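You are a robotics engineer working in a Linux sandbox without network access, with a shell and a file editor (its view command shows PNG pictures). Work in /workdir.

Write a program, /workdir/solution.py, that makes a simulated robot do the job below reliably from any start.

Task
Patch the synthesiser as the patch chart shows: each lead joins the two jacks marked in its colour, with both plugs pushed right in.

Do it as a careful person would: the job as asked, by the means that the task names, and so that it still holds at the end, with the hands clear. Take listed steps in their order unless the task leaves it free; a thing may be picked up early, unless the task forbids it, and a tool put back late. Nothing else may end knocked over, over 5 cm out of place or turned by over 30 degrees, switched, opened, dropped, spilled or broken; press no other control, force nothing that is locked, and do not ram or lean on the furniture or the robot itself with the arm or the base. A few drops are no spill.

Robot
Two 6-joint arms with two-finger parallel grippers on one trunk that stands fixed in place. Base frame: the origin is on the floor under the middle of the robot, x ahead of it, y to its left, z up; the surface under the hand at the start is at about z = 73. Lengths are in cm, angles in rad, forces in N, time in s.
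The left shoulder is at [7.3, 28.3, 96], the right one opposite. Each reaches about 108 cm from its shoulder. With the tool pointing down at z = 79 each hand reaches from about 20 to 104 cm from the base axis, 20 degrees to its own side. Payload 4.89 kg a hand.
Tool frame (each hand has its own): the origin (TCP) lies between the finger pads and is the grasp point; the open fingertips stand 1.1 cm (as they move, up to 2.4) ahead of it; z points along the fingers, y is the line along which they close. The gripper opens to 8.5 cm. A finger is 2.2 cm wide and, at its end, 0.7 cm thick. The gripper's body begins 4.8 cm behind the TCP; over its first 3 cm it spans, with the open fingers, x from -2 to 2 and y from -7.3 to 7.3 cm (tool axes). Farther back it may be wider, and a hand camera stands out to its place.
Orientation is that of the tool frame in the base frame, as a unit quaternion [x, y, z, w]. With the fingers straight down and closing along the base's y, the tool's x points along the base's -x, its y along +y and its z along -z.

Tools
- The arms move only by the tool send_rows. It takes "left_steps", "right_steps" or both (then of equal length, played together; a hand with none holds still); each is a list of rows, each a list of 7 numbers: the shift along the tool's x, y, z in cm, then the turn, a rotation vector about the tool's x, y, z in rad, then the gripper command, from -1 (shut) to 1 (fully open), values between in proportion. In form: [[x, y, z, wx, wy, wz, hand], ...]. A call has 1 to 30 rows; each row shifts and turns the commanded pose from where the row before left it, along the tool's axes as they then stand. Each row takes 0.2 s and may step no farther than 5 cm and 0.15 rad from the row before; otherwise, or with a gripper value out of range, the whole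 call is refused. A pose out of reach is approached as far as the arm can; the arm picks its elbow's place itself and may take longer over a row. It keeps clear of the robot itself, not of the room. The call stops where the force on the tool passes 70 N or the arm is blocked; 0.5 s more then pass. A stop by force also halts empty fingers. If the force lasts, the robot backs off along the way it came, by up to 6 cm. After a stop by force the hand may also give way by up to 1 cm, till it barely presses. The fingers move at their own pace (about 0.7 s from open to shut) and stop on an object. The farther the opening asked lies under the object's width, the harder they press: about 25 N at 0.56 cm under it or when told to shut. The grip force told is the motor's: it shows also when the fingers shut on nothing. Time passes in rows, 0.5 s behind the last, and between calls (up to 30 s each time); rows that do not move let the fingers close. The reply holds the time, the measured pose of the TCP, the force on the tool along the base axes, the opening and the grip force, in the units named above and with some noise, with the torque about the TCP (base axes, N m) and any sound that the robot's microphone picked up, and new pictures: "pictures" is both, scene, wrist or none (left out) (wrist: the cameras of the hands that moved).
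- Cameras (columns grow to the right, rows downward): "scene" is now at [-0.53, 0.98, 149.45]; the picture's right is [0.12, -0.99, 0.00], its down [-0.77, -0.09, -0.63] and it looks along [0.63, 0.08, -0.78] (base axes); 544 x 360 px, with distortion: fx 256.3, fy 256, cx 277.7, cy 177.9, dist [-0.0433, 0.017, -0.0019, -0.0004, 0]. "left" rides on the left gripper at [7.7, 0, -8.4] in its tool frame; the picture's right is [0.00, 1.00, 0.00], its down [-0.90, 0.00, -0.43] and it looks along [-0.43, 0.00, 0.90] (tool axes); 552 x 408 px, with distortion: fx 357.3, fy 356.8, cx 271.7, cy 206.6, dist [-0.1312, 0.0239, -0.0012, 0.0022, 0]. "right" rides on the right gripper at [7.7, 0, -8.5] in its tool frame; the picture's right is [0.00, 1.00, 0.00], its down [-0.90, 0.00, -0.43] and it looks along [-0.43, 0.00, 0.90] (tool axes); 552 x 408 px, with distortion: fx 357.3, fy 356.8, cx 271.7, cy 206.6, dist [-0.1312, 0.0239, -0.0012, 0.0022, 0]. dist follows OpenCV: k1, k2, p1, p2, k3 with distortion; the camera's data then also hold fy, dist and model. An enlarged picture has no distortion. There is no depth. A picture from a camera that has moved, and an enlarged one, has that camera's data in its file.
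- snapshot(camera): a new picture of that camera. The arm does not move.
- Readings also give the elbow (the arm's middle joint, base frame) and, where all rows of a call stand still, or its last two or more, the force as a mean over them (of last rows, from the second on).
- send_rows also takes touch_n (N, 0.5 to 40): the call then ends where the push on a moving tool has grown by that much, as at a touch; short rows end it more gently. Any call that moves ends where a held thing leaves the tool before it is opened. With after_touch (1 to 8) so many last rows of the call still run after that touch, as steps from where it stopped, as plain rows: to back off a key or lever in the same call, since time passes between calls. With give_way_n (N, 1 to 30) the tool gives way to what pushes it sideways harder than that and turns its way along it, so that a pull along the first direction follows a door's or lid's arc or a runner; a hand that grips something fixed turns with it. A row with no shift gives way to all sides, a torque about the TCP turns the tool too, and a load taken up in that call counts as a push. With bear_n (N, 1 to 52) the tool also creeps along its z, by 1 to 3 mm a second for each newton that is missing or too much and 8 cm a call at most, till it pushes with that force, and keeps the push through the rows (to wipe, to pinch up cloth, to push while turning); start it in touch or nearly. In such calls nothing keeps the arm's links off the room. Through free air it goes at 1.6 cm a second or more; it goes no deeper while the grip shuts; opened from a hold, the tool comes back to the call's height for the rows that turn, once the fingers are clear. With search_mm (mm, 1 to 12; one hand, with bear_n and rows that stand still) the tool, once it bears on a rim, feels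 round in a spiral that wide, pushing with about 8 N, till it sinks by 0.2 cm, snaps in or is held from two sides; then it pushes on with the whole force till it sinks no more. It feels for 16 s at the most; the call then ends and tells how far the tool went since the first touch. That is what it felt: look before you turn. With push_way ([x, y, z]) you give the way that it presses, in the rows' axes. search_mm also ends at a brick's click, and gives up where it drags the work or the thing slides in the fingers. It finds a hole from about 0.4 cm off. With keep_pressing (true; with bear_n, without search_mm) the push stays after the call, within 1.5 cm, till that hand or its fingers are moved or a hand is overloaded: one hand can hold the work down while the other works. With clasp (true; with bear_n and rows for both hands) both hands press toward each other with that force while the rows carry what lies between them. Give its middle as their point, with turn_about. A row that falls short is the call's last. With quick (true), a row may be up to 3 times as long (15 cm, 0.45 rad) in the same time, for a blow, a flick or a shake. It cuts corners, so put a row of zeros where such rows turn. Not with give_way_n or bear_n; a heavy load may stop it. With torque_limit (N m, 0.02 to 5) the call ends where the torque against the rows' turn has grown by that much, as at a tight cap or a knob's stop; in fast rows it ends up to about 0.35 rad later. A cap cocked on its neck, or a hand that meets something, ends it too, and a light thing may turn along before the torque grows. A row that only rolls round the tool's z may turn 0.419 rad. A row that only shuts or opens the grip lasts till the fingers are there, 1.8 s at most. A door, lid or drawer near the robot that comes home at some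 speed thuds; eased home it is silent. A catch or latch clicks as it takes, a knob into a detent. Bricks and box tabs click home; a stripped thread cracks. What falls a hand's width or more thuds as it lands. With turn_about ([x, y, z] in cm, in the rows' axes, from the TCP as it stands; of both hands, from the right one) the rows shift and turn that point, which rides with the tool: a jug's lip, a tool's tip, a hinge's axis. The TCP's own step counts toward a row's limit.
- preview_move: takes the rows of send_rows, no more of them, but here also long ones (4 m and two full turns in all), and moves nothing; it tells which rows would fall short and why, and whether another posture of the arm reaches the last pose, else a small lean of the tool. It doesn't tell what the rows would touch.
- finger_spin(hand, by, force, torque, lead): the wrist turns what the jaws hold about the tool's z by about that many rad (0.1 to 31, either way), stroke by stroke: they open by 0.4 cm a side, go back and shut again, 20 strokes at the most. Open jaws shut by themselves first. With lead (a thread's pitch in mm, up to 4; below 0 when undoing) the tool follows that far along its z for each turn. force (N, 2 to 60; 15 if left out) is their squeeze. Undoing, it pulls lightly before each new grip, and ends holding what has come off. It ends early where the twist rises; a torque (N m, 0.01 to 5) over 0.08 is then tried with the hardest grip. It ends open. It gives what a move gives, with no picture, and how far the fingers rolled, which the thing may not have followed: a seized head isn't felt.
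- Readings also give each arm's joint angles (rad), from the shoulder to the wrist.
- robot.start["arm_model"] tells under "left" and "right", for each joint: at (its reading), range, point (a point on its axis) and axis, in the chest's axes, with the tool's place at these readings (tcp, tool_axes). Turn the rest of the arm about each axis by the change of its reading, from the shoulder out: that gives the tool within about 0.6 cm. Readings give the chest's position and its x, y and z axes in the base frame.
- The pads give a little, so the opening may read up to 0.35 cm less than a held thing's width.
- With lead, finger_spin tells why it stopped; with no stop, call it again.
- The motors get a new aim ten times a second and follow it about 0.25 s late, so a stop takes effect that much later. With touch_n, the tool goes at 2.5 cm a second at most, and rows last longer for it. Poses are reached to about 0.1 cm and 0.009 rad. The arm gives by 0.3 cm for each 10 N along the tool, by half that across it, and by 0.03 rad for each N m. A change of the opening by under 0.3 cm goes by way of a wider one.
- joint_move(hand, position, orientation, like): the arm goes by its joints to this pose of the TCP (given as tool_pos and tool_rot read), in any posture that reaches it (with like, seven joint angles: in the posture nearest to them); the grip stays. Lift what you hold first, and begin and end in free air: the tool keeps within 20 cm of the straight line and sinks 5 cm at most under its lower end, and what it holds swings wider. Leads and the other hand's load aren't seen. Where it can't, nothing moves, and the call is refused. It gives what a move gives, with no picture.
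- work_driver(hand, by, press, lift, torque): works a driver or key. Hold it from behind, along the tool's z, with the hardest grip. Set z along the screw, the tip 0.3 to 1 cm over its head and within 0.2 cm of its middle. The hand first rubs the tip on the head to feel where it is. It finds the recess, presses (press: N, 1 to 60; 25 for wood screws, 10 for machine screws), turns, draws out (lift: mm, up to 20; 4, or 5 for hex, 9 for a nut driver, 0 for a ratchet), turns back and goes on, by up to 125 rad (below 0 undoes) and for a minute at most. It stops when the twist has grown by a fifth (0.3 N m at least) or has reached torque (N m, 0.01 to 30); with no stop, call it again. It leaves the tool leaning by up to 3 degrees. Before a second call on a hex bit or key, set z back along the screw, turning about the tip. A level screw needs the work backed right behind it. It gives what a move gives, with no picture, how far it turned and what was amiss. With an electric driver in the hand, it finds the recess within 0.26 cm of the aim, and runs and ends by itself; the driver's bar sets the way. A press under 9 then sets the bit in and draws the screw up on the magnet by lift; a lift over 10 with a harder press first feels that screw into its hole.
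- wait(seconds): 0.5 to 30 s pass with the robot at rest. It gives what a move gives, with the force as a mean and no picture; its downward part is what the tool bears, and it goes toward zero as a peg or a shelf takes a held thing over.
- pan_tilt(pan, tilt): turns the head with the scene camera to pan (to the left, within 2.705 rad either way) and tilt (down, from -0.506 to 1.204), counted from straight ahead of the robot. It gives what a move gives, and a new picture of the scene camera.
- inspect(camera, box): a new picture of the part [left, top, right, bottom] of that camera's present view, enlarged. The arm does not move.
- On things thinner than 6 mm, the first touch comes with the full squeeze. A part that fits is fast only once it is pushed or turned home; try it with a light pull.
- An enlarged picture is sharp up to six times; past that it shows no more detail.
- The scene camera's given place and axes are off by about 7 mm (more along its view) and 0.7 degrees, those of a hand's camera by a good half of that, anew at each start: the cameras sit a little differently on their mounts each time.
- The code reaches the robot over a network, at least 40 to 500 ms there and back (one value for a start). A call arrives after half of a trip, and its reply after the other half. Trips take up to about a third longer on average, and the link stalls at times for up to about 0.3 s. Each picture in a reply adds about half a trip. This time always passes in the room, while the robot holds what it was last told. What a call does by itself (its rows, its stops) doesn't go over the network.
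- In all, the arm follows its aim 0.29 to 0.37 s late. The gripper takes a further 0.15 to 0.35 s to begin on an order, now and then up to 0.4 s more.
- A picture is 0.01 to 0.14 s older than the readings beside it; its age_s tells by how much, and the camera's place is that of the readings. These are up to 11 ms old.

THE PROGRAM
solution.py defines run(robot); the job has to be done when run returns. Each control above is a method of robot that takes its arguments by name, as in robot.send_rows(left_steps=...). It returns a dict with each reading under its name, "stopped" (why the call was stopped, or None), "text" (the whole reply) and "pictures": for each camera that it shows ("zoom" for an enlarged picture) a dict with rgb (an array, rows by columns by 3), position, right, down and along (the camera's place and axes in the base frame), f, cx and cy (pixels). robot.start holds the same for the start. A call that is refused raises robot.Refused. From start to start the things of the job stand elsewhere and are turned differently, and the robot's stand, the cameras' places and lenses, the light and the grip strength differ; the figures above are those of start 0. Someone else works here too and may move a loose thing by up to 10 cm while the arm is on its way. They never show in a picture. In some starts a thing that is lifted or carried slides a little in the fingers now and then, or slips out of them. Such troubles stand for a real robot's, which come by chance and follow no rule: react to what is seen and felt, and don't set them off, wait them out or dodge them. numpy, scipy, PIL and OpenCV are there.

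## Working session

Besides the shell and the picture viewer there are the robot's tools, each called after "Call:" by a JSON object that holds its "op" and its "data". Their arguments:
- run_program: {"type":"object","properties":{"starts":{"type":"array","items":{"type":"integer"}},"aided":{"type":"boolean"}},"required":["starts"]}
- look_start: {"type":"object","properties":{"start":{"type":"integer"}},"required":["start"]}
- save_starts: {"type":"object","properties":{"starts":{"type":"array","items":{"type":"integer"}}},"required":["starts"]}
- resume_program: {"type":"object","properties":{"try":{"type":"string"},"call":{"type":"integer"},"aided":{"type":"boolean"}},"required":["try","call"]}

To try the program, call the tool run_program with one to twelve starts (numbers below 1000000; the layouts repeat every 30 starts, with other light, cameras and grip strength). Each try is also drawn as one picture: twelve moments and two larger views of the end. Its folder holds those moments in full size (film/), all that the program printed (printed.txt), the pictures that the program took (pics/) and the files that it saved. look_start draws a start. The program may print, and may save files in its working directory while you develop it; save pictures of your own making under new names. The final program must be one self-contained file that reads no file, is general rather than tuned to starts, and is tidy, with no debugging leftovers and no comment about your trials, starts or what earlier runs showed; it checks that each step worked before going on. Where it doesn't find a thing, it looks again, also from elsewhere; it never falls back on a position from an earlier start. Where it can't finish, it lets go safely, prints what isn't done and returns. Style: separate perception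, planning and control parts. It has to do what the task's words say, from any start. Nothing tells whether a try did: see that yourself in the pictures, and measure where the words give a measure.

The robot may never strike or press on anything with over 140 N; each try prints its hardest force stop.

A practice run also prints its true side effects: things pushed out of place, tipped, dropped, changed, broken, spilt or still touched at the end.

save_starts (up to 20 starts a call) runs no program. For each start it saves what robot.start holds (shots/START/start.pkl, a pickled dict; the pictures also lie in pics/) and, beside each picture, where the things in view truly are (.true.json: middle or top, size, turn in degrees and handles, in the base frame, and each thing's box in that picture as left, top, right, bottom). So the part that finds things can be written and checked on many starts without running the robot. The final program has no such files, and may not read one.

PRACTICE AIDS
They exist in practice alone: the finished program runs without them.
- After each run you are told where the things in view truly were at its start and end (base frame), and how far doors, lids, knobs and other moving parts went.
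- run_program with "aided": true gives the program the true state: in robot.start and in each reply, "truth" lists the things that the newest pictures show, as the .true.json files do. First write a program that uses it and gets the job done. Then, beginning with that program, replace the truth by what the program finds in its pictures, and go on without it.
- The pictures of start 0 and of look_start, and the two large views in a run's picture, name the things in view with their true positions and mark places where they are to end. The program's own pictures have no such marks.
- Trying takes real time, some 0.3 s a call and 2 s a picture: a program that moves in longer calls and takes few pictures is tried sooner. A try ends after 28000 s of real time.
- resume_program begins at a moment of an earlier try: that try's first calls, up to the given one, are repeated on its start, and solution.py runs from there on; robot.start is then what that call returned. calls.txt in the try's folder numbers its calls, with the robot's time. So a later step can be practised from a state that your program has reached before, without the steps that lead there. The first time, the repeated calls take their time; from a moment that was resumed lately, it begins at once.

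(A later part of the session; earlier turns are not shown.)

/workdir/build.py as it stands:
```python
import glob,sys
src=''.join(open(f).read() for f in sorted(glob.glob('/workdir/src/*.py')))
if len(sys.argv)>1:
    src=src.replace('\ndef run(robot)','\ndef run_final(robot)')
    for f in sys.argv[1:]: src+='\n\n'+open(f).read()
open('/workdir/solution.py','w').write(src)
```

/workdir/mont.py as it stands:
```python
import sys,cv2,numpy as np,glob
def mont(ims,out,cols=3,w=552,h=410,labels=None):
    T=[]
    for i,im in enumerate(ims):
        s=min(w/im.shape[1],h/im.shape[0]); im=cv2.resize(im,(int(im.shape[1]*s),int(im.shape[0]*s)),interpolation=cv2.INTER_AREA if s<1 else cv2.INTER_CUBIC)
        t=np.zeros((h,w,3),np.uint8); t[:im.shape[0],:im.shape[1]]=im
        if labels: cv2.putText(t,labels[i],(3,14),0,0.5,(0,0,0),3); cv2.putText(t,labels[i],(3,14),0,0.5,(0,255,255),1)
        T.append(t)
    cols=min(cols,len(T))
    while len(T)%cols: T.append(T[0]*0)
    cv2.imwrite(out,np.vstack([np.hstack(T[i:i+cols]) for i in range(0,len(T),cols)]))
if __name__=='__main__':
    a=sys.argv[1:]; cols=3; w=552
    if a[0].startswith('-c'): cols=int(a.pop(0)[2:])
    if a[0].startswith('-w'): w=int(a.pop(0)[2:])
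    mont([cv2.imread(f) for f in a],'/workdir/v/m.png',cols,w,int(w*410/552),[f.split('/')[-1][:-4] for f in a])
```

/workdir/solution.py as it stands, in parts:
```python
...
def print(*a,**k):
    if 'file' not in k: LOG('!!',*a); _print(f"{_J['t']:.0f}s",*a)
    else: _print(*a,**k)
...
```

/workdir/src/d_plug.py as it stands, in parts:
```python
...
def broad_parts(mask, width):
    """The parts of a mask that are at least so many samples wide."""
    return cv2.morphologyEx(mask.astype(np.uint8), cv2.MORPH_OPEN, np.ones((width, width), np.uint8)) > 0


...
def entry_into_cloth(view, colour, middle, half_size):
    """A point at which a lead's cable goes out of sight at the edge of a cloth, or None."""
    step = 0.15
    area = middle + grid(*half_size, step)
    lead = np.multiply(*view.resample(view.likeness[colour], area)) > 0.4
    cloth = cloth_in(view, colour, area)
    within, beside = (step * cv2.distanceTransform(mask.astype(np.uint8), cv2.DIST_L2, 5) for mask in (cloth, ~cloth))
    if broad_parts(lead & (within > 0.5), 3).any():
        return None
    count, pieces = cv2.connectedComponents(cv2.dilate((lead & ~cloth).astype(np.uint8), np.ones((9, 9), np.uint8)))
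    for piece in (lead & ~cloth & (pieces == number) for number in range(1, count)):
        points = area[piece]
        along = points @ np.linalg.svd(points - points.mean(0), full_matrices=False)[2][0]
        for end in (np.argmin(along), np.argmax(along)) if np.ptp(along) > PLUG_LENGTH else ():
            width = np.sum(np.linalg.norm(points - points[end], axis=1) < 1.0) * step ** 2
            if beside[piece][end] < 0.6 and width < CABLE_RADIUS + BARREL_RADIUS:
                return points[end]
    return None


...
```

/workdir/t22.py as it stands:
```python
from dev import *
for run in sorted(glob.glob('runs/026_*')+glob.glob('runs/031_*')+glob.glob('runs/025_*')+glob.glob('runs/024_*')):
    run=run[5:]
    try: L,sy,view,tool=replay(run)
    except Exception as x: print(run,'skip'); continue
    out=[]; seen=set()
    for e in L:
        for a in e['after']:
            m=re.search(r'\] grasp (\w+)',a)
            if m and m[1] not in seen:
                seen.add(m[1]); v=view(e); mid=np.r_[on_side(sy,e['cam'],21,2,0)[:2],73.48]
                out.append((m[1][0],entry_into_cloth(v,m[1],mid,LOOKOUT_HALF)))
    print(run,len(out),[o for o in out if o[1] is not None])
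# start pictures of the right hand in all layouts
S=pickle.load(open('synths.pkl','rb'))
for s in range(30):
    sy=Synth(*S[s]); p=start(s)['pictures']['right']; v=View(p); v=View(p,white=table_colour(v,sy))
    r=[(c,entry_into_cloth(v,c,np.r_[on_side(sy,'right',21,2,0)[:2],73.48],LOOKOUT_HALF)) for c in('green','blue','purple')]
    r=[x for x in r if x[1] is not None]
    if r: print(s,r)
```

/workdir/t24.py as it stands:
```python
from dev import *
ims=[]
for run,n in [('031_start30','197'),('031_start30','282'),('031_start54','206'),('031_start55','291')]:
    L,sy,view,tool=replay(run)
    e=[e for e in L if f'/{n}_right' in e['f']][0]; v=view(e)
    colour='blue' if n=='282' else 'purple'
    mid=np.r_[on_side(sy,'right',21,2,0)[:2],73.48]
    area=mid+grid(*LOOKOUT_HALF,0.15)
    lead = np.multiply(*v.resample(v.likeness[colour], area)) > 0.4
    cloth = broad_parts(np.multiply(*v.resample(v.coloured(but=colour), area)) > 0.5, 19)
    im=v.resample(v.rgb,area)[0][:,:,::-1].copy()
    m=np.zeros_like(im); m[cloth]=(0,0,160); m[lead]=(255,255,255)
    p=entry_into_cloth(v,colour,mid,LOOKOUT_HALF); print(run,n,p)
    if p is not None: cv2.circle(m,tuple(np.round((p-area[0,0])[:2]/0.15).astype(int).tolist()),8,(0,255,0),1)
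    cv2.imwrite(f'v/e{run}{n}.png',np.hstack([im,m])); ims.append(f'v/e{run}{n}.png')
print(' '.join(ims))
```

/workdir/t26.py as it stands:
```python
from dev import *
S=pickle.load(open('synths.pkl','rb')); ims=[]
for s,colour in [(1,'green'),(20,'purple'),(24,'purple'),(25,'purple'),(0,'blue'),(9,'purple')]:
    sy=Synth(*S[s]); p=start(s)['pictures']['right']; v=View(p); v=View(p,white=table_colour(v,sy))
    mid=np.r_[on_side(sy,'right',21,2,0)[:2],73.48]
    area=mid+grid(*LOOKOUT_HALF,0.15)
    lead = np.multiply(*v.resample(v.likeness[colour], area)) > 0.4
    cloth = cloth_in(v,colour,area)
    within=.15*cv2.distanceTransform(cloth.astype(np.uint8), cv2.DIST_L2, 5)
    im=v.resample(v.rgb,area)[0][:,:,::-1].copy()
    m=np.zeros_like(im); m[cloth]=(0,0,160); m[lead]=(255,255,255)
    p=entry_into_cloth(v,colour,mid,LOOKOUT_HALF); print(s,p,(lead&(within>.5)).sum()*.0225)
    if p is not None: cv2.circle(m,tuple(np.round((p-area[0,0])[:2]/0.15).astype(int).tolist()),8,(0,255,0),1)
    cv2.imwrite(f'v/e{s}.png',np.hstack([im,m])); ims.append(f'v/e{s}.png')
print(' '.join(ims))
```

View /workdir/v/m.png

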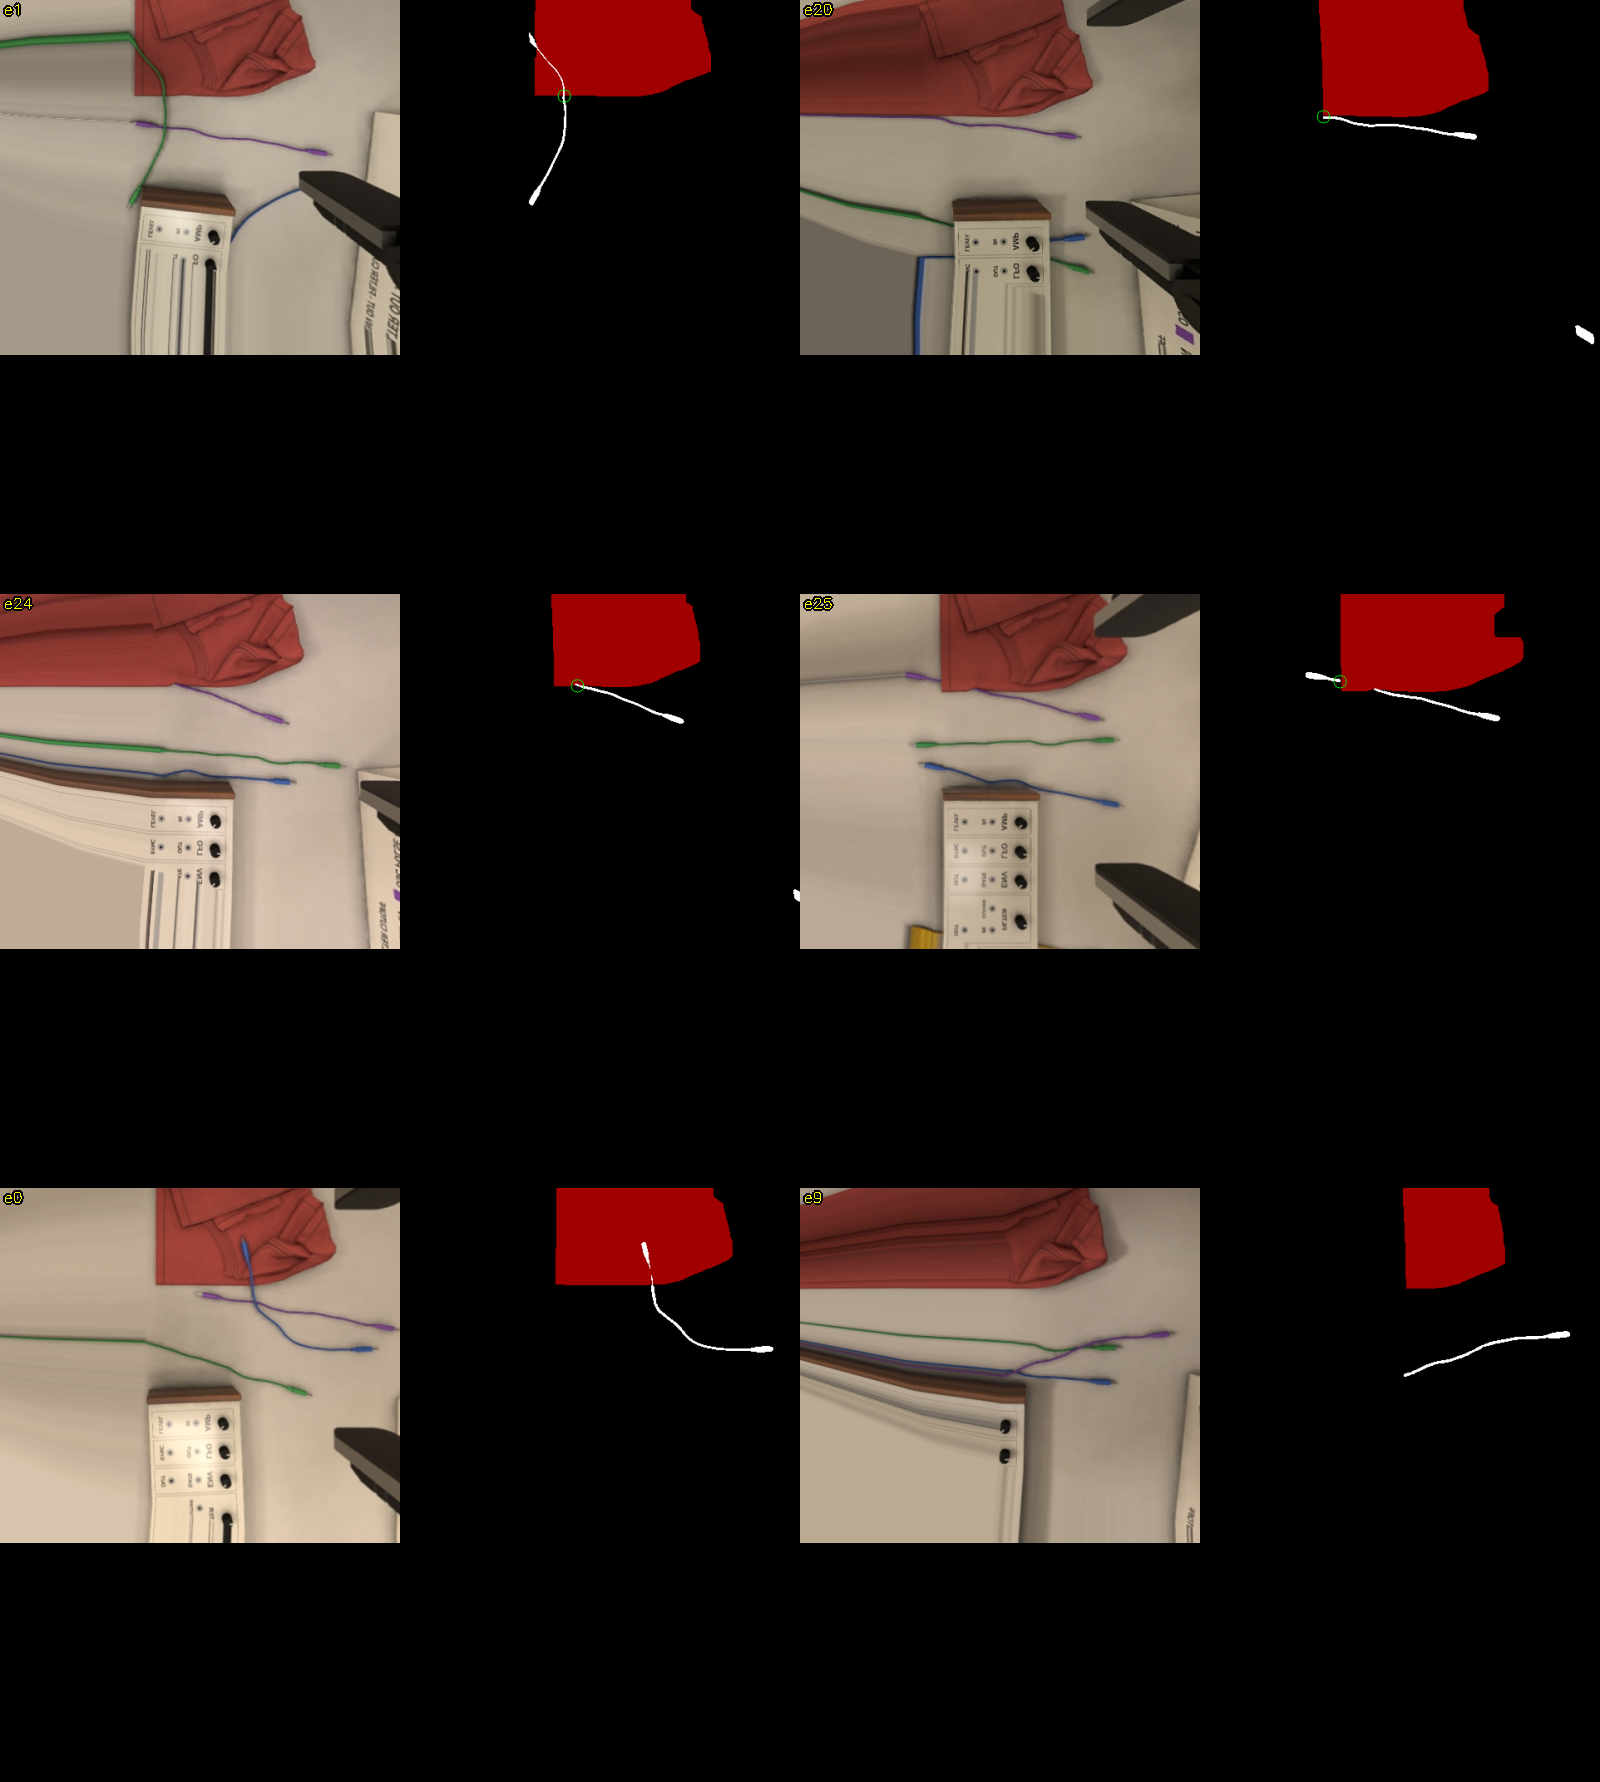

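```bash
cd /workdir && python3 - <<'EOF'
p='src/d_plug.py'; s=open(p).read()
s=s.replace('''    if broad_parts(lead & (within > 0.5), 3).any():
        return None
''','''    if np.sum(lead & (within > 0.5)) * step ** 2 > 0.6:      # the lead lies on top
        return None
''')
open(p,'w').write(s)
EOF
python3 t26.py; python3 t24.py;  OMP_NUM_THREADS=1 python3 t22.py | grep -v "skip\|\[\]"; python3 build.py && awk 'length>120' solution.py; python3 -m pyflakes solution.py 2>&1 | head; grep -n "truth\|open(\|pickle\|TEST" solution.py; wc -l solution.py; sed -n 1,30p solution.py; python3 mont.py -c3 -w540 $(ls runs/031_start39/pics/*.png | awk -F/ '{split($NF,a,"_"); if (a[1]+0>=160 && a[2]!="zoom.png") print}' | head -9)
```

```text
1 None 2.025
20 [ 44.12 -30.96  73.48] 0.0
24 [ 56.38 -31.71  73.48] 0.0
25 [ 55.74 -38.27  73.48] 0.0
0 None 3.33
9 None 0.0
v/e1.png v/e20.png v/e24.png v/e25.png v/e0.png v/e9.png
031_start30 197 None
031_start30 282 None
031_start54 206 [ 46.44 -34.94  73.48]
031_start55 291 [ 56.24 -38.07  73.48]
v/e031_start30197.png v/e031_start30282.png v/e031_start54206.png v/e031_start55291.png
026_start54 5 [('p', array([ 46.47, -34.96,  73.48]))]
026_start55 5 [('p', array([ 56.4 , -38.07,  73.48])), ('b', array([ 59.25, -21.12,  73.48]))]
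031_start54 5 [('p', array([ 46.44, -34.94,  73.48]))]
031_start55 5 [('p', array([ 56.24, -38.07,  73.48]))]
20 [('purple', array([ 44.12, -30.96,  73.48]))]
24 [('purple', array([ 56.38, -31.71,  73.48]))]
25 [('purple', array([ 55.74, -38.27,  73.48]))]
python3.13: No module named pyflakes
1885 solution.py
"""Patch a synthesiser as its patch chart shows.

For each lead, one hand picks a plug off the table (the other raises the end of the synthesiser
if that stands on the lead). The hands then take the plugs from the hanging lead in turn, so
that each holds one upright, measure each other's plug, and push them into the marked jacks.
A lead that is caught in a cloth is left where it lies, and reported.

Lengths are in cm. The file has four parts: geometry, perception, planning and control.
"""
import dataclasses
import functools
import itertools

import cv2
import numpy as np
from scipy.ndimage import map_coordinates
from scipy.optimize import least_squares
from scipy.spatial.transform import Rotation

# ======================================================================================
# Geometry
# ======================================================================================

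UP = np.array([0.0, 0.0, 1.0])
HANDS = ("left", "right")
OTHER = {"left": "right", "right": "left"}
SIDE = {"left": 1.0, "right": -1.0}          # sign of y on a hand's own side
TABLE_Z = 73.0

# The synthesiser, from the middle of its panel: to the right, to the back, up.
```

View /workdir/v/m.png

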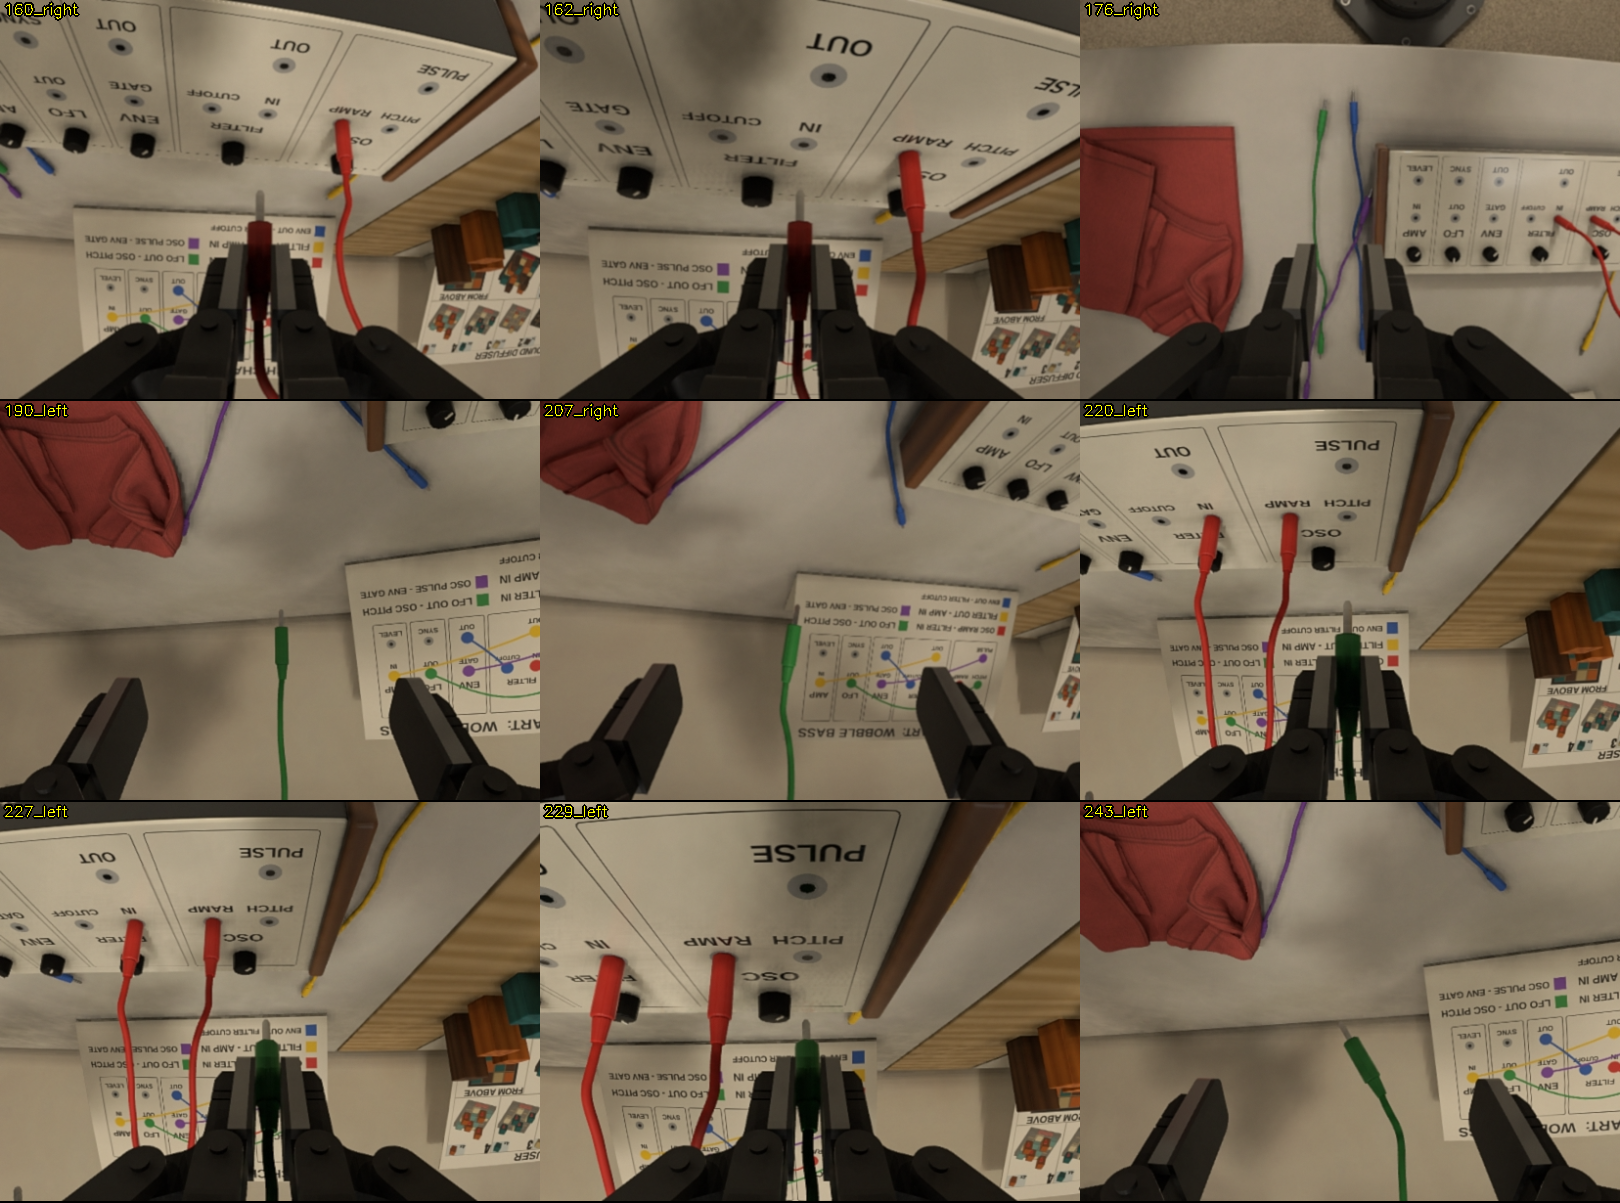

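```bash
cd /workdir && sed -n 30,70p src/a_base.py; cat src/g_plan.py
```

```text
# The synthesiser, from the middle of its panel: to the right, to the back, up.
JACKS = {
    "OSC PITCH": (-12.7, 0.2), "OSC RAMP": (-9.3, 0.2), "FILTER IN": (-4.5, 0.2),
    "FILTER CUTOFF": (-1.1, 0.2), "ENV GATE": (3.5, 0.2), "LFO OUT": (8.1, 0.2), "AMP IN": (12.7, 0.2),
    "OSC PULSE": (-12.7, -4.2), "FILTER OUT": (-4.5, -4.2), "ENV OUT": (3.5, -4.2),
    "LFO SYNC": (8.1, -4.2), "AMP LEVEL": (12.7, -4.2),
}
JACK_PLACES = np.array([[u, v, 0.0] for u, v in JACKS.values()])
KNOB_PLACES = np.array([[u, 4.6, 0.8] for u in (-11.0, -2.8, 3.5, 8.1, 12.7)])
PANEL_HALF = np.array([16.0, 7.5])
CASE_HALF = np.array([17.2, 7.7])
CASE_HEIGHT, CHEEK_RISE, CHEEK_MIDDLE = 5.0, 0.4, 16.6

# The chart leans back; its diagram is the panel enlarged. Its sheet, from the diagram's middle:
CHART_SCALE, CHART_SLOPE, CHART_HEIGHT = 1.22, 60.0, 16.4
CHART_SHEET = np.array([[-21.0, -18.5, -3.0], [21.3, 11.8, 0.0]])

# A plug, along its axis from the shoulder that comes to rest on the panel.
PIN_LENGTH, BARREL_LENGTH, SLEEVE_LENGTH = 1.4, 2.6, 1.0
PLUG_LENGTH = BARREL_LENGTH + SLEEVE_LENGTH
BARREL_RADIUS, SLEEVE_RADII, CABLE_RADIUS = 0.48, (0.38, 0.26), 0.19
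CABLE_LENGTH, CABLE_BEND = 28.0, 3.0         # the plug's weight bends the cable over about this length

# The hand, in its tool frame.
FINGER_REACH, FINGER_HALF_WIDTH, WIDEST_GAP = 2.4, 1.1, 8.5
CAMERA_PLACE = np.array([7.7, 0.0, -8.45])


def unit(vector):
    vector = np.asarray(vector, float)
    return vector / np.linalg.norm(vector)


def level(vector):
    """The horizontal direction of a vector."""
    return unit([vector[0], vector[1], 0.0])


def turned(axis, degrees):
    return Rotation.from_rotvec(unit(axis) * np.radians(degrees)).as_matrix()



# ======================================================================================
# Planning: poses and grasps
# ======================================================================================

# A plug is held upright with the tool leaning by 45 degrees; these are in the tool's frame.
FORWARD, PIN_WAY = unit([-1.0, 0.0, 1.0]), unit([1.0, 0.0, 1.0])
FINGER_CORNERS = np.array([[-FINGER_HALF_WIDTH, 0.0, FINGER_REACH], [FINGER_HALF_WIDTH, 0.0, FINGER_REACH]])
UPRIGHT = Plug(FINGER_CORNERS[0] - 1.15 * FORWARD + 2.15 * PIN_WAY, PIN_WAY)
ASKEW = Plug(UPRIGHT.shoulder, FORWARD + PIN_WAY)      # stands for a plug that has turned in the fingers

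# Headings, in degrees toward the other hand's side, the best first.
PLUGGING_TURNS = (10.0, 0.0, -10.0, 22.0, -22.0, -32.0)
HOLDING_TURNS, TAKING_TURN = (45.0, 85.0, 10.0), 45.0

# Places (out from the panel's middle, back) from which a camera looks down for leads.
LOOKOUTS = ((21.0, -13.0), (25.0, 5.0), (14.0, -24.0), (40.0, -10.0))
LOOKOUT_HALF = (36.0, 32.0)          # half the size of what is searched from there
VANTAGES = (-3.0, 3.0)               # how far back from a jack the watching hand stands
RAISING_PLACES = (0.0, -9.0, 9.0)    # out from the panel's middle: where a lead is raised off the panel
TUG_LENGTH = 3.5                     # how far a lead is drawn to see whether a cloth comes along
TRAVEL_Z = 103.0                     # above the standing leads
PLUG_OPENING, CHEEK_OPENING, TAKING_OPENING = 1.7, 2.4, 6.0
NEAR_LIFT, FAR_LIFT = 5.5, 9.0       # how high the end by the lead, or else the other end, is raised


def plan_order(patch):
    """The leads in turn, each as its colour and its (hand, jack) pairs in turn. A hand comes from
    the front, so jacks of the back row go before the front ones near them."""
    def ends(colour):
        pairs = zip(HANDS, sorted(patch[colour], key=JACKS.get))
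        return sorted(pairs, key=lambda pair: -JACKS[pair[1]][1])

    def cost(colours):
        places = [np.array(JACKS[jack]) for colour in colours for _, jack in ends(colour)]
        blocking = sum(max(6.0 - abs(later[0] - earlier[0]), 0.0)
                       for earlier, later in itertools.combinations(places, 2) if earlier[1] < later[1])
        return round(blocking, 3), [abs(places[i][0] - places[i + 1][0]) for i in range(0, len(places), 2)]

    return [(colour, ends(colour)) for colour in min(itertools.permutations(patch), key=cost)]


def inward(synth, hand, degrees):
    """The heading that is turned so far from the panel's toward the other hand's side."""
    return synth.heading - SIDE[hand] * degrees


def on_side(synth, hand, out, back, up):
    """A point so far out from the panel's middle on a hand's side."""
    return synth.at([-SIDE[hand] * out, back, up])


def backed(pose, distance):
    """The pose drawn back along the fingers."""
    return pose.shifted(-distance * pose.axes[:, 2])


def raised(pose, z):
    return pose.shifted(max(z - pose.origin[2], 0.0) * UP)


def holding(in_hand, plug, heading):
    """The tool's pose that has a plug, held in this way, at the given place."""
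    axes = tool_axes(heading, 45.0)
    return Frame.placing(in_hand.shoulder, plug.shoulder, turn_onto(axes @ in_hand.axis, plug.axis) @ axes)


def over_jack(in_hand, hole, height, heading):
    """The pose that has a plug upright over a jack, with its tip so high."""
    return holding(in_hand, standing(hole, PIN_LENGTH + height), heading)


def leaving(pose):
    """The poses by which an open hand leaves a standing plug."""
    clear = pose.shifted(1.8 * UP - 4.0 * level(-pose.axes[:, 0]))
    return clear, backed(clear, 7.0)


def brushing(pose):
    """The poses by which a pin, low over its jack, pushes aside a cable that may lie there."""
    return [pose.shifted(distance * level(pose.axes[:, 2])) for distance in (1.5, -1.0, 0.0)]


def plugging_heading(synth, hand, jack, taken):
    """The heading with which a hand comes to a jack, seeing it past the plugs in the taken ones."""
    def room(heading):
        hole = synth.jack(jack)
        ahead = Frame(hole, turned(UP, heading)).local([synth.jack(other) for other in taken] or np.zeros((0, 3)))
        hidden = np.any((ahead[:, 0] < -2.0) & (np.abs(ahead[:, 1]) < 1.2))
        farthest = leaving(over_jack(UPRIGHT, hole, -PIN_LENGTH, heading))[1]
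        return room_in({hand: farthest, OTHER[hand]: watching_pose(synth, OTHER[hand], jack)}) - 10.0 * hidden

    return first_with_room([inward(synth, hand, turn) for turn in PLUGGING_TURNS], room, 3.5)


def is_upright(in_hand):
    """Whether a plug held in this way can be pushed home, firmly and with the fingers clear."""
    proud = np.min((in_hand.shoulder - FINGER_CORNERS) @ in_hand.axis)
    depth = (FINGER_CORNERS[0] - in_hand.along(-1.8)) @ FORWARD
    return angle_between(in_hand.axis, PIN_WAY) < 18 and -0.4 < proud < 1.7 and 0.35 < depth < 2.2


def overview_pose(synth, hand, out=LOOKOUTS[0][0], back=LOOKOUTS[0][1]):
    """High over a hand's own end of the synthesiser, seeing the leads there."""
    return Frame.placing(CAMERA_PLACE, on_side(synth, hand, out, back, 37.0), tool_axes(synth.heading, -8.0))


def aside_pose(hand):
    """Out of the head camera's way."""
    return Frame([52.0, SIDE[hand] * 46.0, 112.0], tool_axes(0.0, 0.0))


def front_pose(synth, hand):
    """Looking at the panel from the front."""
    axes = tool_axes(inward(synth, hand, 15.0), 35.0)
    return Frame.placing(UPRIGHT.tip, on_side(synth, hand, 10.0, -9.0, 14.0), axes)


def end_pose(synth, hand):
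    """Looking at the panel from a hand's own end."""
    axes = tool_axes(inward(synth, hand, 65.0), 35.0)
    return Frame.placing(UPRIGHT.tip, on_side(synth, hand, 15.0, -5.0, 9.0), axes)


def waiting_pose(synth, hand):
    """Over and outside a hand's cheek, leaving the front to the other hand."""
    return Frame(on_side(synth, hand, 25.0, 5.0, 22.0), tool_axes(synth.heading, 0.0))


def route(synth, starts, goals, height):
    """Stages that take both hands to their goals, at least so high over the panel and from the front."""
    def between(goal, rise, back):
        u, v, z = synth.local(goal.origin)
        return Frame(synth.at([u, min(v, back), max(z, height + rise)]), goal.axes)

    if max(np.linalg.norm(goals[hand].origin - starts[hand].origin) for hand in HANDS) < 7.0:
        return [goals]
    routes = [[{hand: raised(starts[hand], synth.origin[2] + height + rise - 4.0) for hand in HANDS},
               {hand: between(goals[hand], rise, back) for hand in HANDS}, goals]
              for rise, back in ((0.0, -10.5), (5.0, -10.5), (10.0, -6.0))]
    return first_with_room(routes, lambda stages: room_along(starts, *stages), 2.5)


def watching_pose(synth, hand, jack, back=VANTAGES[0]):
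    """Seeing from the side what the other hand holds over a jack, within the lead's reach."""
    point = synth.jack(jack) + synth.axes @ [-SIDE[hand] * 11.0, back, 15.0]
    return Frame.placing(UPRIGHT.tip, point, tool_axes(inward(synth, hand, 88.0), 35.0))


def checking_pose(synth, hand):
    """Looking at the patched panel from the front."""
    axes = tool_axes(inward(synth, hand, 25.0), 25.0)
    return Frame.placing(CAMERA_PLACE, on_side(synth, hand, 16.0, -24.0, 22.0), axes)


def hanging_spot(synth, side):
    """Where loose plugs are taken: over the table beside one end of the synthesiser."""
    def room(spot):
        return room_in(*({OTHER[hand]: hanging_pose(synth, OTHER[hand], UPRIGHT, spot), hand: pose}
                         for hand in HANDS for pose in (*peering_poses(synth, hand, spot),
                                                        facing(synth, hand, spot, TAKING_TURN, 0.0))))

    return first_with_room([on_side(synth, side, 25.0, back, 13.0) for back in (2, 6, 10, -2, 14, 18, -6)], room, 5.0)


def hanging_pose(synth, hand, in_hand, spot, turn=HOLDING_TURNS[0]):
    """The pose in which a hand holds one plug so that the other hangs at the spot."""
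    axes = tool_axes(inward(synth, hand, turn), 30.0)
    way_out = -axes @ in_hand.axis
    half = np.radians(angle_between(way_out, -UP)) / 2
    drop = CABLE_LENGTH + PLUG_LENGTH - BARREL_LENGTH / 2 - 2 * CABLE_BEND * (1 - np.cos(half))
    sleeve_end = spot + drop * UP - 2 * CABLE_BEND * np.sin(half) * level(way_out)
    return Frame.placing(in_hand.along(-PLUG_LENGTH), sleeve_end, axes)


def raising_pose(synth, hand, out):
    """Holding a lead clear above the panel, so far out on the hand's side."""
    return hanging_pose(synth, hand, UPRIGHT, on_side(synth, hand, out, -3.0, 13.0))


def way_round(synth, start, goal):
    """A pose on the way to a hanging pose, so that the hanging lead goes round the synthesiser."""
    u, _, z = synth.local(goal.origin)
    return Frame(synth.at([u, synth.local(start.origin)[1], z]), goal.axes)


def short_of(pose, distance):
    """The pose drawn back square from the plug that it would hold upright."""
    return pose.shifted(-distance * pose.axes @ FORWARD)


def facing(synth, hand, middle, turn, distance):
    """The pose so far short of a plug that hangs straight, with its middle at a point."""
    return short_of(holding(UPRIGHT, standing(middle, -BARREL_LENGTH / 2), inward(synth, hand, turn)), distance)


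def peering_poses(synth, hand, middle):
    """Two poses from which a hand sees a hanging plug."""
    return facing(synth, hand, middle + 4.0 * UP, 14.0, 11.0), facing(synth, hand, middle + 2.0 * UP, TAKING_TURN, 8.0)


def plan_taking(synth, surroundings, hand, plug, holder_pose):
    """The pose that takes a hanging plug upright, clear of its cable, however that is kinked;
    None if there is none."""
    kink = plug.along(-PLUG_LENGTH - 1.0)
    cable = rod(kink, kink + 15.0 * UP - 1.5 * plug.axis * [1, 1, 0], CABLE_RADIUS, 1.0)
    usual = holding(UPRIGHT, plug, inward(synth, hand, TAKING_TURN))

    def room(pose):
        arms = [Arm(hand, short_of(pose, distance), TAKING_OPENING) for distance in (0.0, 4.0, 8.0)]
        return min(room_in(*({hand: short_of(pose, distance), OTHER[hand]: holder_pose} for distance in (0.0, 8.0))),
                   *(surroundings.clearance(arm) + 2.0 for arm in arms),
                   *(gap_between(arm.hand, cable) for arm in arms),
                   *(np.min(arm.end[:, 2] - arm.end[:, 3]) - TABLE_Z - 10.0 for arm in arms))

    best = first_with_room([Frame.placing(UPRIGHT.shoulder, plug.shoulder, turned(plug.axis, degrees) @ usual.axes)
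                            for degrees in sorted(range(-100, 101, 10), key=abs)], room, 1.5)
    return best if room(best) > 0.2 else None


def plan_handover(synth, hand, poses, in_hand, spot):
    """Stages in which the hands pass each other, till this one's plug is about to hang at the spot."""
    holder, axes = OTHER[hand], tool_axes(inward(synth, hand, HOLDING_TURNS[0]), 30.0)
    anchor = raised(poses[holder], spot[2] + 2.0)
    plugs = poses[hand].at(in_hand[hand].middle), anchor.at(in_hand[holder].middle)
    passing = plugs[1] - SIDE[hand] * 14.0 * synth.axes[:, 0] + np.clip(plugs[0][2] - plugs[1][2], 0.0, 14.0) * UP
    release = spot + 9.0 * UP - 5.0 * level(axes[:, 2])
    return [{hand: Frame.placing(in_hand[hand].middle, passing, axes), holder: anchor},
            {hand: Frame.placing(in_hand[hand].middle, release, axes),
             holder: hanging_pose(synth, holder, in_hand[holder], spot)}]


def plan_laying(synth, hand, hanging, spot):
    """Stages in which a hand lowers the lead that hangs at the spot and lays it out toward the robot."""
    end = [max(spot[0] - 16.0, synth.origin[0] - 10.0), spot[1], TABLE_Z + 5.0]
    return [{OTHER[hand]: aside_pose(OTHER[hand])}, {hand: hanging.shifted((TABLE_Z + 3.0 - spot[2]) * UP)},
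            {hand: Frame(end, tool_axes(inward(synth, hand, HOLDING_TURNS[0]), 10.0))}]


def cheek_pose(synth, hand, lift=0.0):
    """Gripping the cheek on a hand's side, with that end raised and the other on the table."""
    grip = Frame(on_side(synth, hand, CHEEK_MIDDLE, 3.5, FINGER_REACH), tool_axes(synth.heading, 0.0))
    hinge = on_side(synth, hand, -CASE_HALF[0], 0.0, -CASE_HEIGHT)
    tilt = turned(SIDE[hand] * synth.axes[:, 1], np.degrees(lift / (CASE_HALF[0] + CHEEK_MIDDLE)))
    return Frame(hinge + tilt @ (grip.origin - hinge), tilt @ grip.axes)


@dataclasses.dataclass
class Grasp:
    """A way to pick up a lying plug; the lifter, if any, then raises its end of the synthesiser."""
    hand: str
    plug: Plug
    pose: Frame
    opening: float
    lifter: str
    lift: float
    cost: float


def lying_grasp_pose(plug, heading, lean, roll, offset):
    """The pose with the pads around the barrel and their lowest corner on what it lies on."""
    x = 0.85 * FINGER_HALF_WIDTH * lean / 45.0
    slope = np.radians(abs(lean))
    z = FINGER_REACH - (BARREL_RADIUS - (FINGER_HALF_WIDTH - abs(x)) * np.sin(slope)) / np.cos(slope)
    axes = turned(plug.axis, roll) @ tool_axes(heading, lean)
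    return Frame.placing([x, 0.0, z], plug.middle + offset * plug.axis, axes)


def plan_grasps(synth, surroundings, plug, role, clutter, failures):
    """Ways to pick up a plug without touching other things. Clutter tells how much of some
    points on the table other leads or cloth cover; failures are grasps that did not work."""
    grasps, (hand, lifter, lift) = [], role
    lifting = [{lifter: cheek_pose(synth, lifter, height)} for height in (0.0, lift)] if lifter else [{}]
    along = np.degrees(np.arctan2(plug.axis[1], plug.axis[0]))
    headings = [heading for heading in (along - 180, along, along + 180) if abs(heading) < 110]
    for heading, lean, roll in itertools.product(headings, (0, 15, 25, 35, -15, -30), (0, 10, -10)):
        usual = lying_grasp_pose(plug, heading, lean, roll, 0.0)
        room = room_in({hand: backed(usual, 14.0)}, {hand: raised(usual, TABLE_Z + CABLE_LENGTH)},
                       *({hand: usual, **other} for other in lifting))
        repeats = sum(1.0 / (1.0 + np.linalg.norm(usual.at(CAMERA_PLACE) - failed.pose.at(CAMERA_PLACE)))
                      for failed in failures)
        for offset, opening in itertools.product((0.0, 0.6, -0.6), (2.4, 1.7)) if room > 1.0 else ():
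            pose = lying_grasp_pose(plug, heading, lean, roll, offset)
            clearance = surroundings.clearance(Arm(hand, pose, opening))
            swept = Frame(plug.middle + offset * plug.axis, turned(UP, heading)).at(grid(1.3, opening / 2 + 0.9, 0.1))
            cost = (8.0 * clutter(swept) - min(clearance, 1.5) + 0.012 * abs(lean) + 0.3 * abs(offset) - 0.2 * opening
                    + 0.15 * abs(roll) + 0.15 * max(8.0 - room, 0.0) + 0.25 * lift + 2.0 * repeats)
            if clearance > 0.15:
                grasps.append(Grasp(hand, plug, pose, opening, lifter, lift, cost))
    return grasps


def plan_approach(synth, grasp):
    """The first stage of a grasp: the picker high over the plug and the other hand out of its way."""
    other = OTHER[grasp.hand]
    waiting = (waiting_pose if grasp.lifter else overview_pose)(synth, other)
    plumb = Frame(grasp.pose.origin, turn_onto(grasp.pose.axes[:, 2], -UP) @ grasp.pose.axes)
    return first_with_room([{grasp.hand: raised(pose, TRAVEL_Z), other: waiting}
                            for pose in (backed(grasp.pose, 14.0), plumb)], room_in, 5.0)


def plan_roles(synth, plug, entries, pinned):
    """Who may pick up a plug, and who then raises the synthesiser how high: (picker, lifter, lift).
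    Entries are the points where the lead is seen to go under it."""
    u, v, _ = synth.local(plug.middle)
    own = "right" if (entries[:, 0].mean() if pinned and len(entries) else u) > 0 else "left"
    if not pinned:
        return [(own, None, 0.0)]
    roles = [(OTHER[own], own, NEAR_LIFT)] if v < 0 and abs(u) < CASE_HALF[0] + 14.0 else []
    if len(entries) and np.abs(entries[:, 0]).max() < CASE_HALF[0] - 3.0:
        roles.append((own, OTHER[own], FAR_LIFT))
    return roles


def drawing_pose(synth, grasp, flatter):
    """Where the picker has drawn the whole lead out from under the raised synthesiser."""
    u, v, _ = synth.local(grasp.plug.middle)
    start, lifting = grasp.pose, cheek_pose(synth, grasp.lifter, grasp.lift + 2.5)

    def room(end):
        return room_in(*({grasp.hand: Frame(origin, start.axes), grasp.lifter: lifting}
                         for origin in np.linspace(start.origin, end, 5)[1:]))

    ends = [synth.at([0.35 * u + SIDE[grasp.lifter] * away, np.copysign(15.0 + flatter, v), 35.0])
            for away in (0.0, 5.0, 10.0, 15.0, 20.0)]
    return Frame(first_with_room(ends, room, 3.0), start.axes)
```

```bash
cd /workdir && cat src/m_arms.py; python3 - <<'EOF'
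import ast,re
s=open('/workdir/solution.py').read(); t=ast.parse(s)
names=set()
for n in ast.walk(t):
    if isinstance(n,(ast.FunctionDef,ast.ClassDef)): names.add(n.name)
for n in t.body:
    if isinstance(n,ast.Assign):
        for x in n.targets:
            for y in ast.walk(x):
                if isinstance(y,ast.Name): names.add(y.id)
print('unused',[n for n in names if len(re.findall(r'\b'+n+r'\b',s))<2])
EOF
```

```text
# ======================================================================================
# Control: arms and cameras
# ======================================================================================

ROW_SECONDS, MOST_ROWS = 0.2, 30
SHUT = 0.0


def shares_of_way(count, eased):
    shares = np.linspace(0.0, 1.0, count + 1)
    return shares * shares * (3 - 2 * shares) if eased else shares


def rows_between(start, goal, shares):
    """Steps, in the tool's own axes, along the straight way from one pose to another."""
    poses = [start.toward(goal, share) for share in shares]
    return [[*before.local(after.origin), *Rotation.from_matrix(before.axes.T @ after.axes).as_rotvec()]
            for before, after in zip(poses, poses[1:])]


class Arms:
    """Moves the hands and keeps their newest readings."""

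    def __init__(self, robot):
        self.robot, self.readings = robot, dict(robot.start)
        self.opening = {hand: SHUT if self.readings[f"{hand}_gripper_force"] > 5 else min(self.gap(hand), WIDEST_GAP)
                        for hand in HANDS}

    def pose(self, hand):
        return Frame(self.readings[f"{hand}_tool_pos"],
                     Rotation.from_quat(self.readings[f"{hand}_tool_rot"]).as_matrix())

    def poses(self):
        return {hand: self.pose(hand) for hand in HANDS}

    def gap(self, hand):
        return self.readings[f"{hand}_finger_gap"]

    def holds(self, hand):
        return self.opening[hand] == SHUT and self.gap(hand) > 0.2

    def holds_barrel(self, hand):
        return self.holds(hand) and abs(self.gap(hand) - 2 * BARREL_RADIUS) < 0.2

    def wait(self, seconds):
        self.readings.update(self.robot.wait(seconds=seconds))

    def set_opening(self, hand, opening):
        self.opening[hand] = opening
        self._send({hand: [[0.0] * 6]})

    def move(self, *stages, speed=22.0, eased=False, rest=0.0, touch=None):
        """Pass through the stages, each a pose for one hand or both. With touch (N) the move ends
        at a push that large, and tells whether it did; any other stop is a trouble."""
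        poses = {hand: self.pose(hand) for stage in stages for hand in stage}
        rows = {hand: [] for hand in poses}
        for stage in stages:
            goals = {**poses, **stage}
            seconds = max(max(np.linalg.norm(goals[hand].origin - pose.origin) / speed,
                              turn_between(pose, goals[hand]) / 0.7)
                          for hand, pose in poses.items())
            shares = shares_of_way(int(seconds * (1.5 if eased else 1.0) / ROW_SECONDS) + 1, eased)
            for hand, pose in poses.items():
                rows[hand] += rows_between(pose, goals[hand], shares)
            poses = goals
        still = [[0.0] * 6] * round(rest / ROW_SECONDS)
        stopped = self._send({hand: steps + still for hand, steps in rows.items()},
                             **({"touch_n": touch} if touch else {}))
        if stopped and touch and "as much as was asked" in stopped:
            return True
        if stopped:
            raise Trouble(f"the move stopped: {stopped}")
        for hand, goal in poses.items():
            if np.linalg.norm(self.pose(hand).origin - goal.origin) > 2.0:
                raise Trouble(f"the {hand} hand fell short of its goal")
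        return False

    def settle(self, hand, goal):
        """Take out what is left of a hand's error at its goal."""
        for _ in range(3):
            if np.linalg.norm((self.pose(hand).origin - goal.origin)[:2]) < 0.05:
                return
            self.move({hand: goal})

    def feel_for_hole(self, hand):
        """Bear down on what the hand holds and circle till it sinks."""
        self._send({hand: [[0.0] * 6] * 3}, bear_n=14.0, search_mm=4.0, push_way=(-UP @ self.pose(hand).axes).tolist())

    def _send(self, rows, **options):
        for first in range(0, max(map(len, rows.values())), MOST_ROWS):
            orders = {f"{hand}_steps": [[*map(float, step), float(2 * self.opening[hand] / WIDEST_GAP - 1)]
                                        for step in steps[first:first + MOST_ROWS]] for hand, steps in rows.items()}
            reply = self.robot.send_rows(**orders, **options)
            self.readings.update(reply)
            if reply["stopped"]:
                return reply["stopped"]
        return None


class Eyes:
    """Takes pictures and corrects them by what is known of each camera."""

    def __init__(self, robot, arms):
        self.robot, self.arms = robot, arms
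        self.mount_error = {camera: np.zeros(6) for camera in (*HANDS, "scene")}
        self.white = {camera: np.full(3, 150.0) for camera in (*HANDS, "scene")}
        self.sample = {camera: (robot.start["pictures"][camera], arms.pose(camera) if camera in HANDS else None)
                       for camera in (*HANDS, "scene")}

    def _view(self, camera, picture):
        return View(picture, self.mount_error[camera], self.white[camera])

    def corrected(self, camera, view):
        return self._view(camera, view.picture)

    def turn_head(self, pan, tilt):
        self.sample["scene"] = self.robot.pan_tilt(pan=pan, tilt=tilt)["pictures"]["scene"], None

    def look(self, camera):
        return self._view(camera, self.robot.snapshot(camera=camera)["pictures"][camera])

    def look_closely(self, camera, points, margin=0.0):
        """An enlarged picture of the points, with a margin in cm."""
        picture, pose_then = self.sample[camera]
        view, points = self._view(camera, picture), np.asarray(points, float)
        if pose_then is not None:
            points = pose_then.at(self.arms.pose(camera).local(points))
        box = view.box_around(points, margin * view.pixels_per_cm(points.mean(0)))
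        return self._view(camera, self.robot.inspect(camera=camera, box=box)["pictures"]["zoom"])
unused []
```

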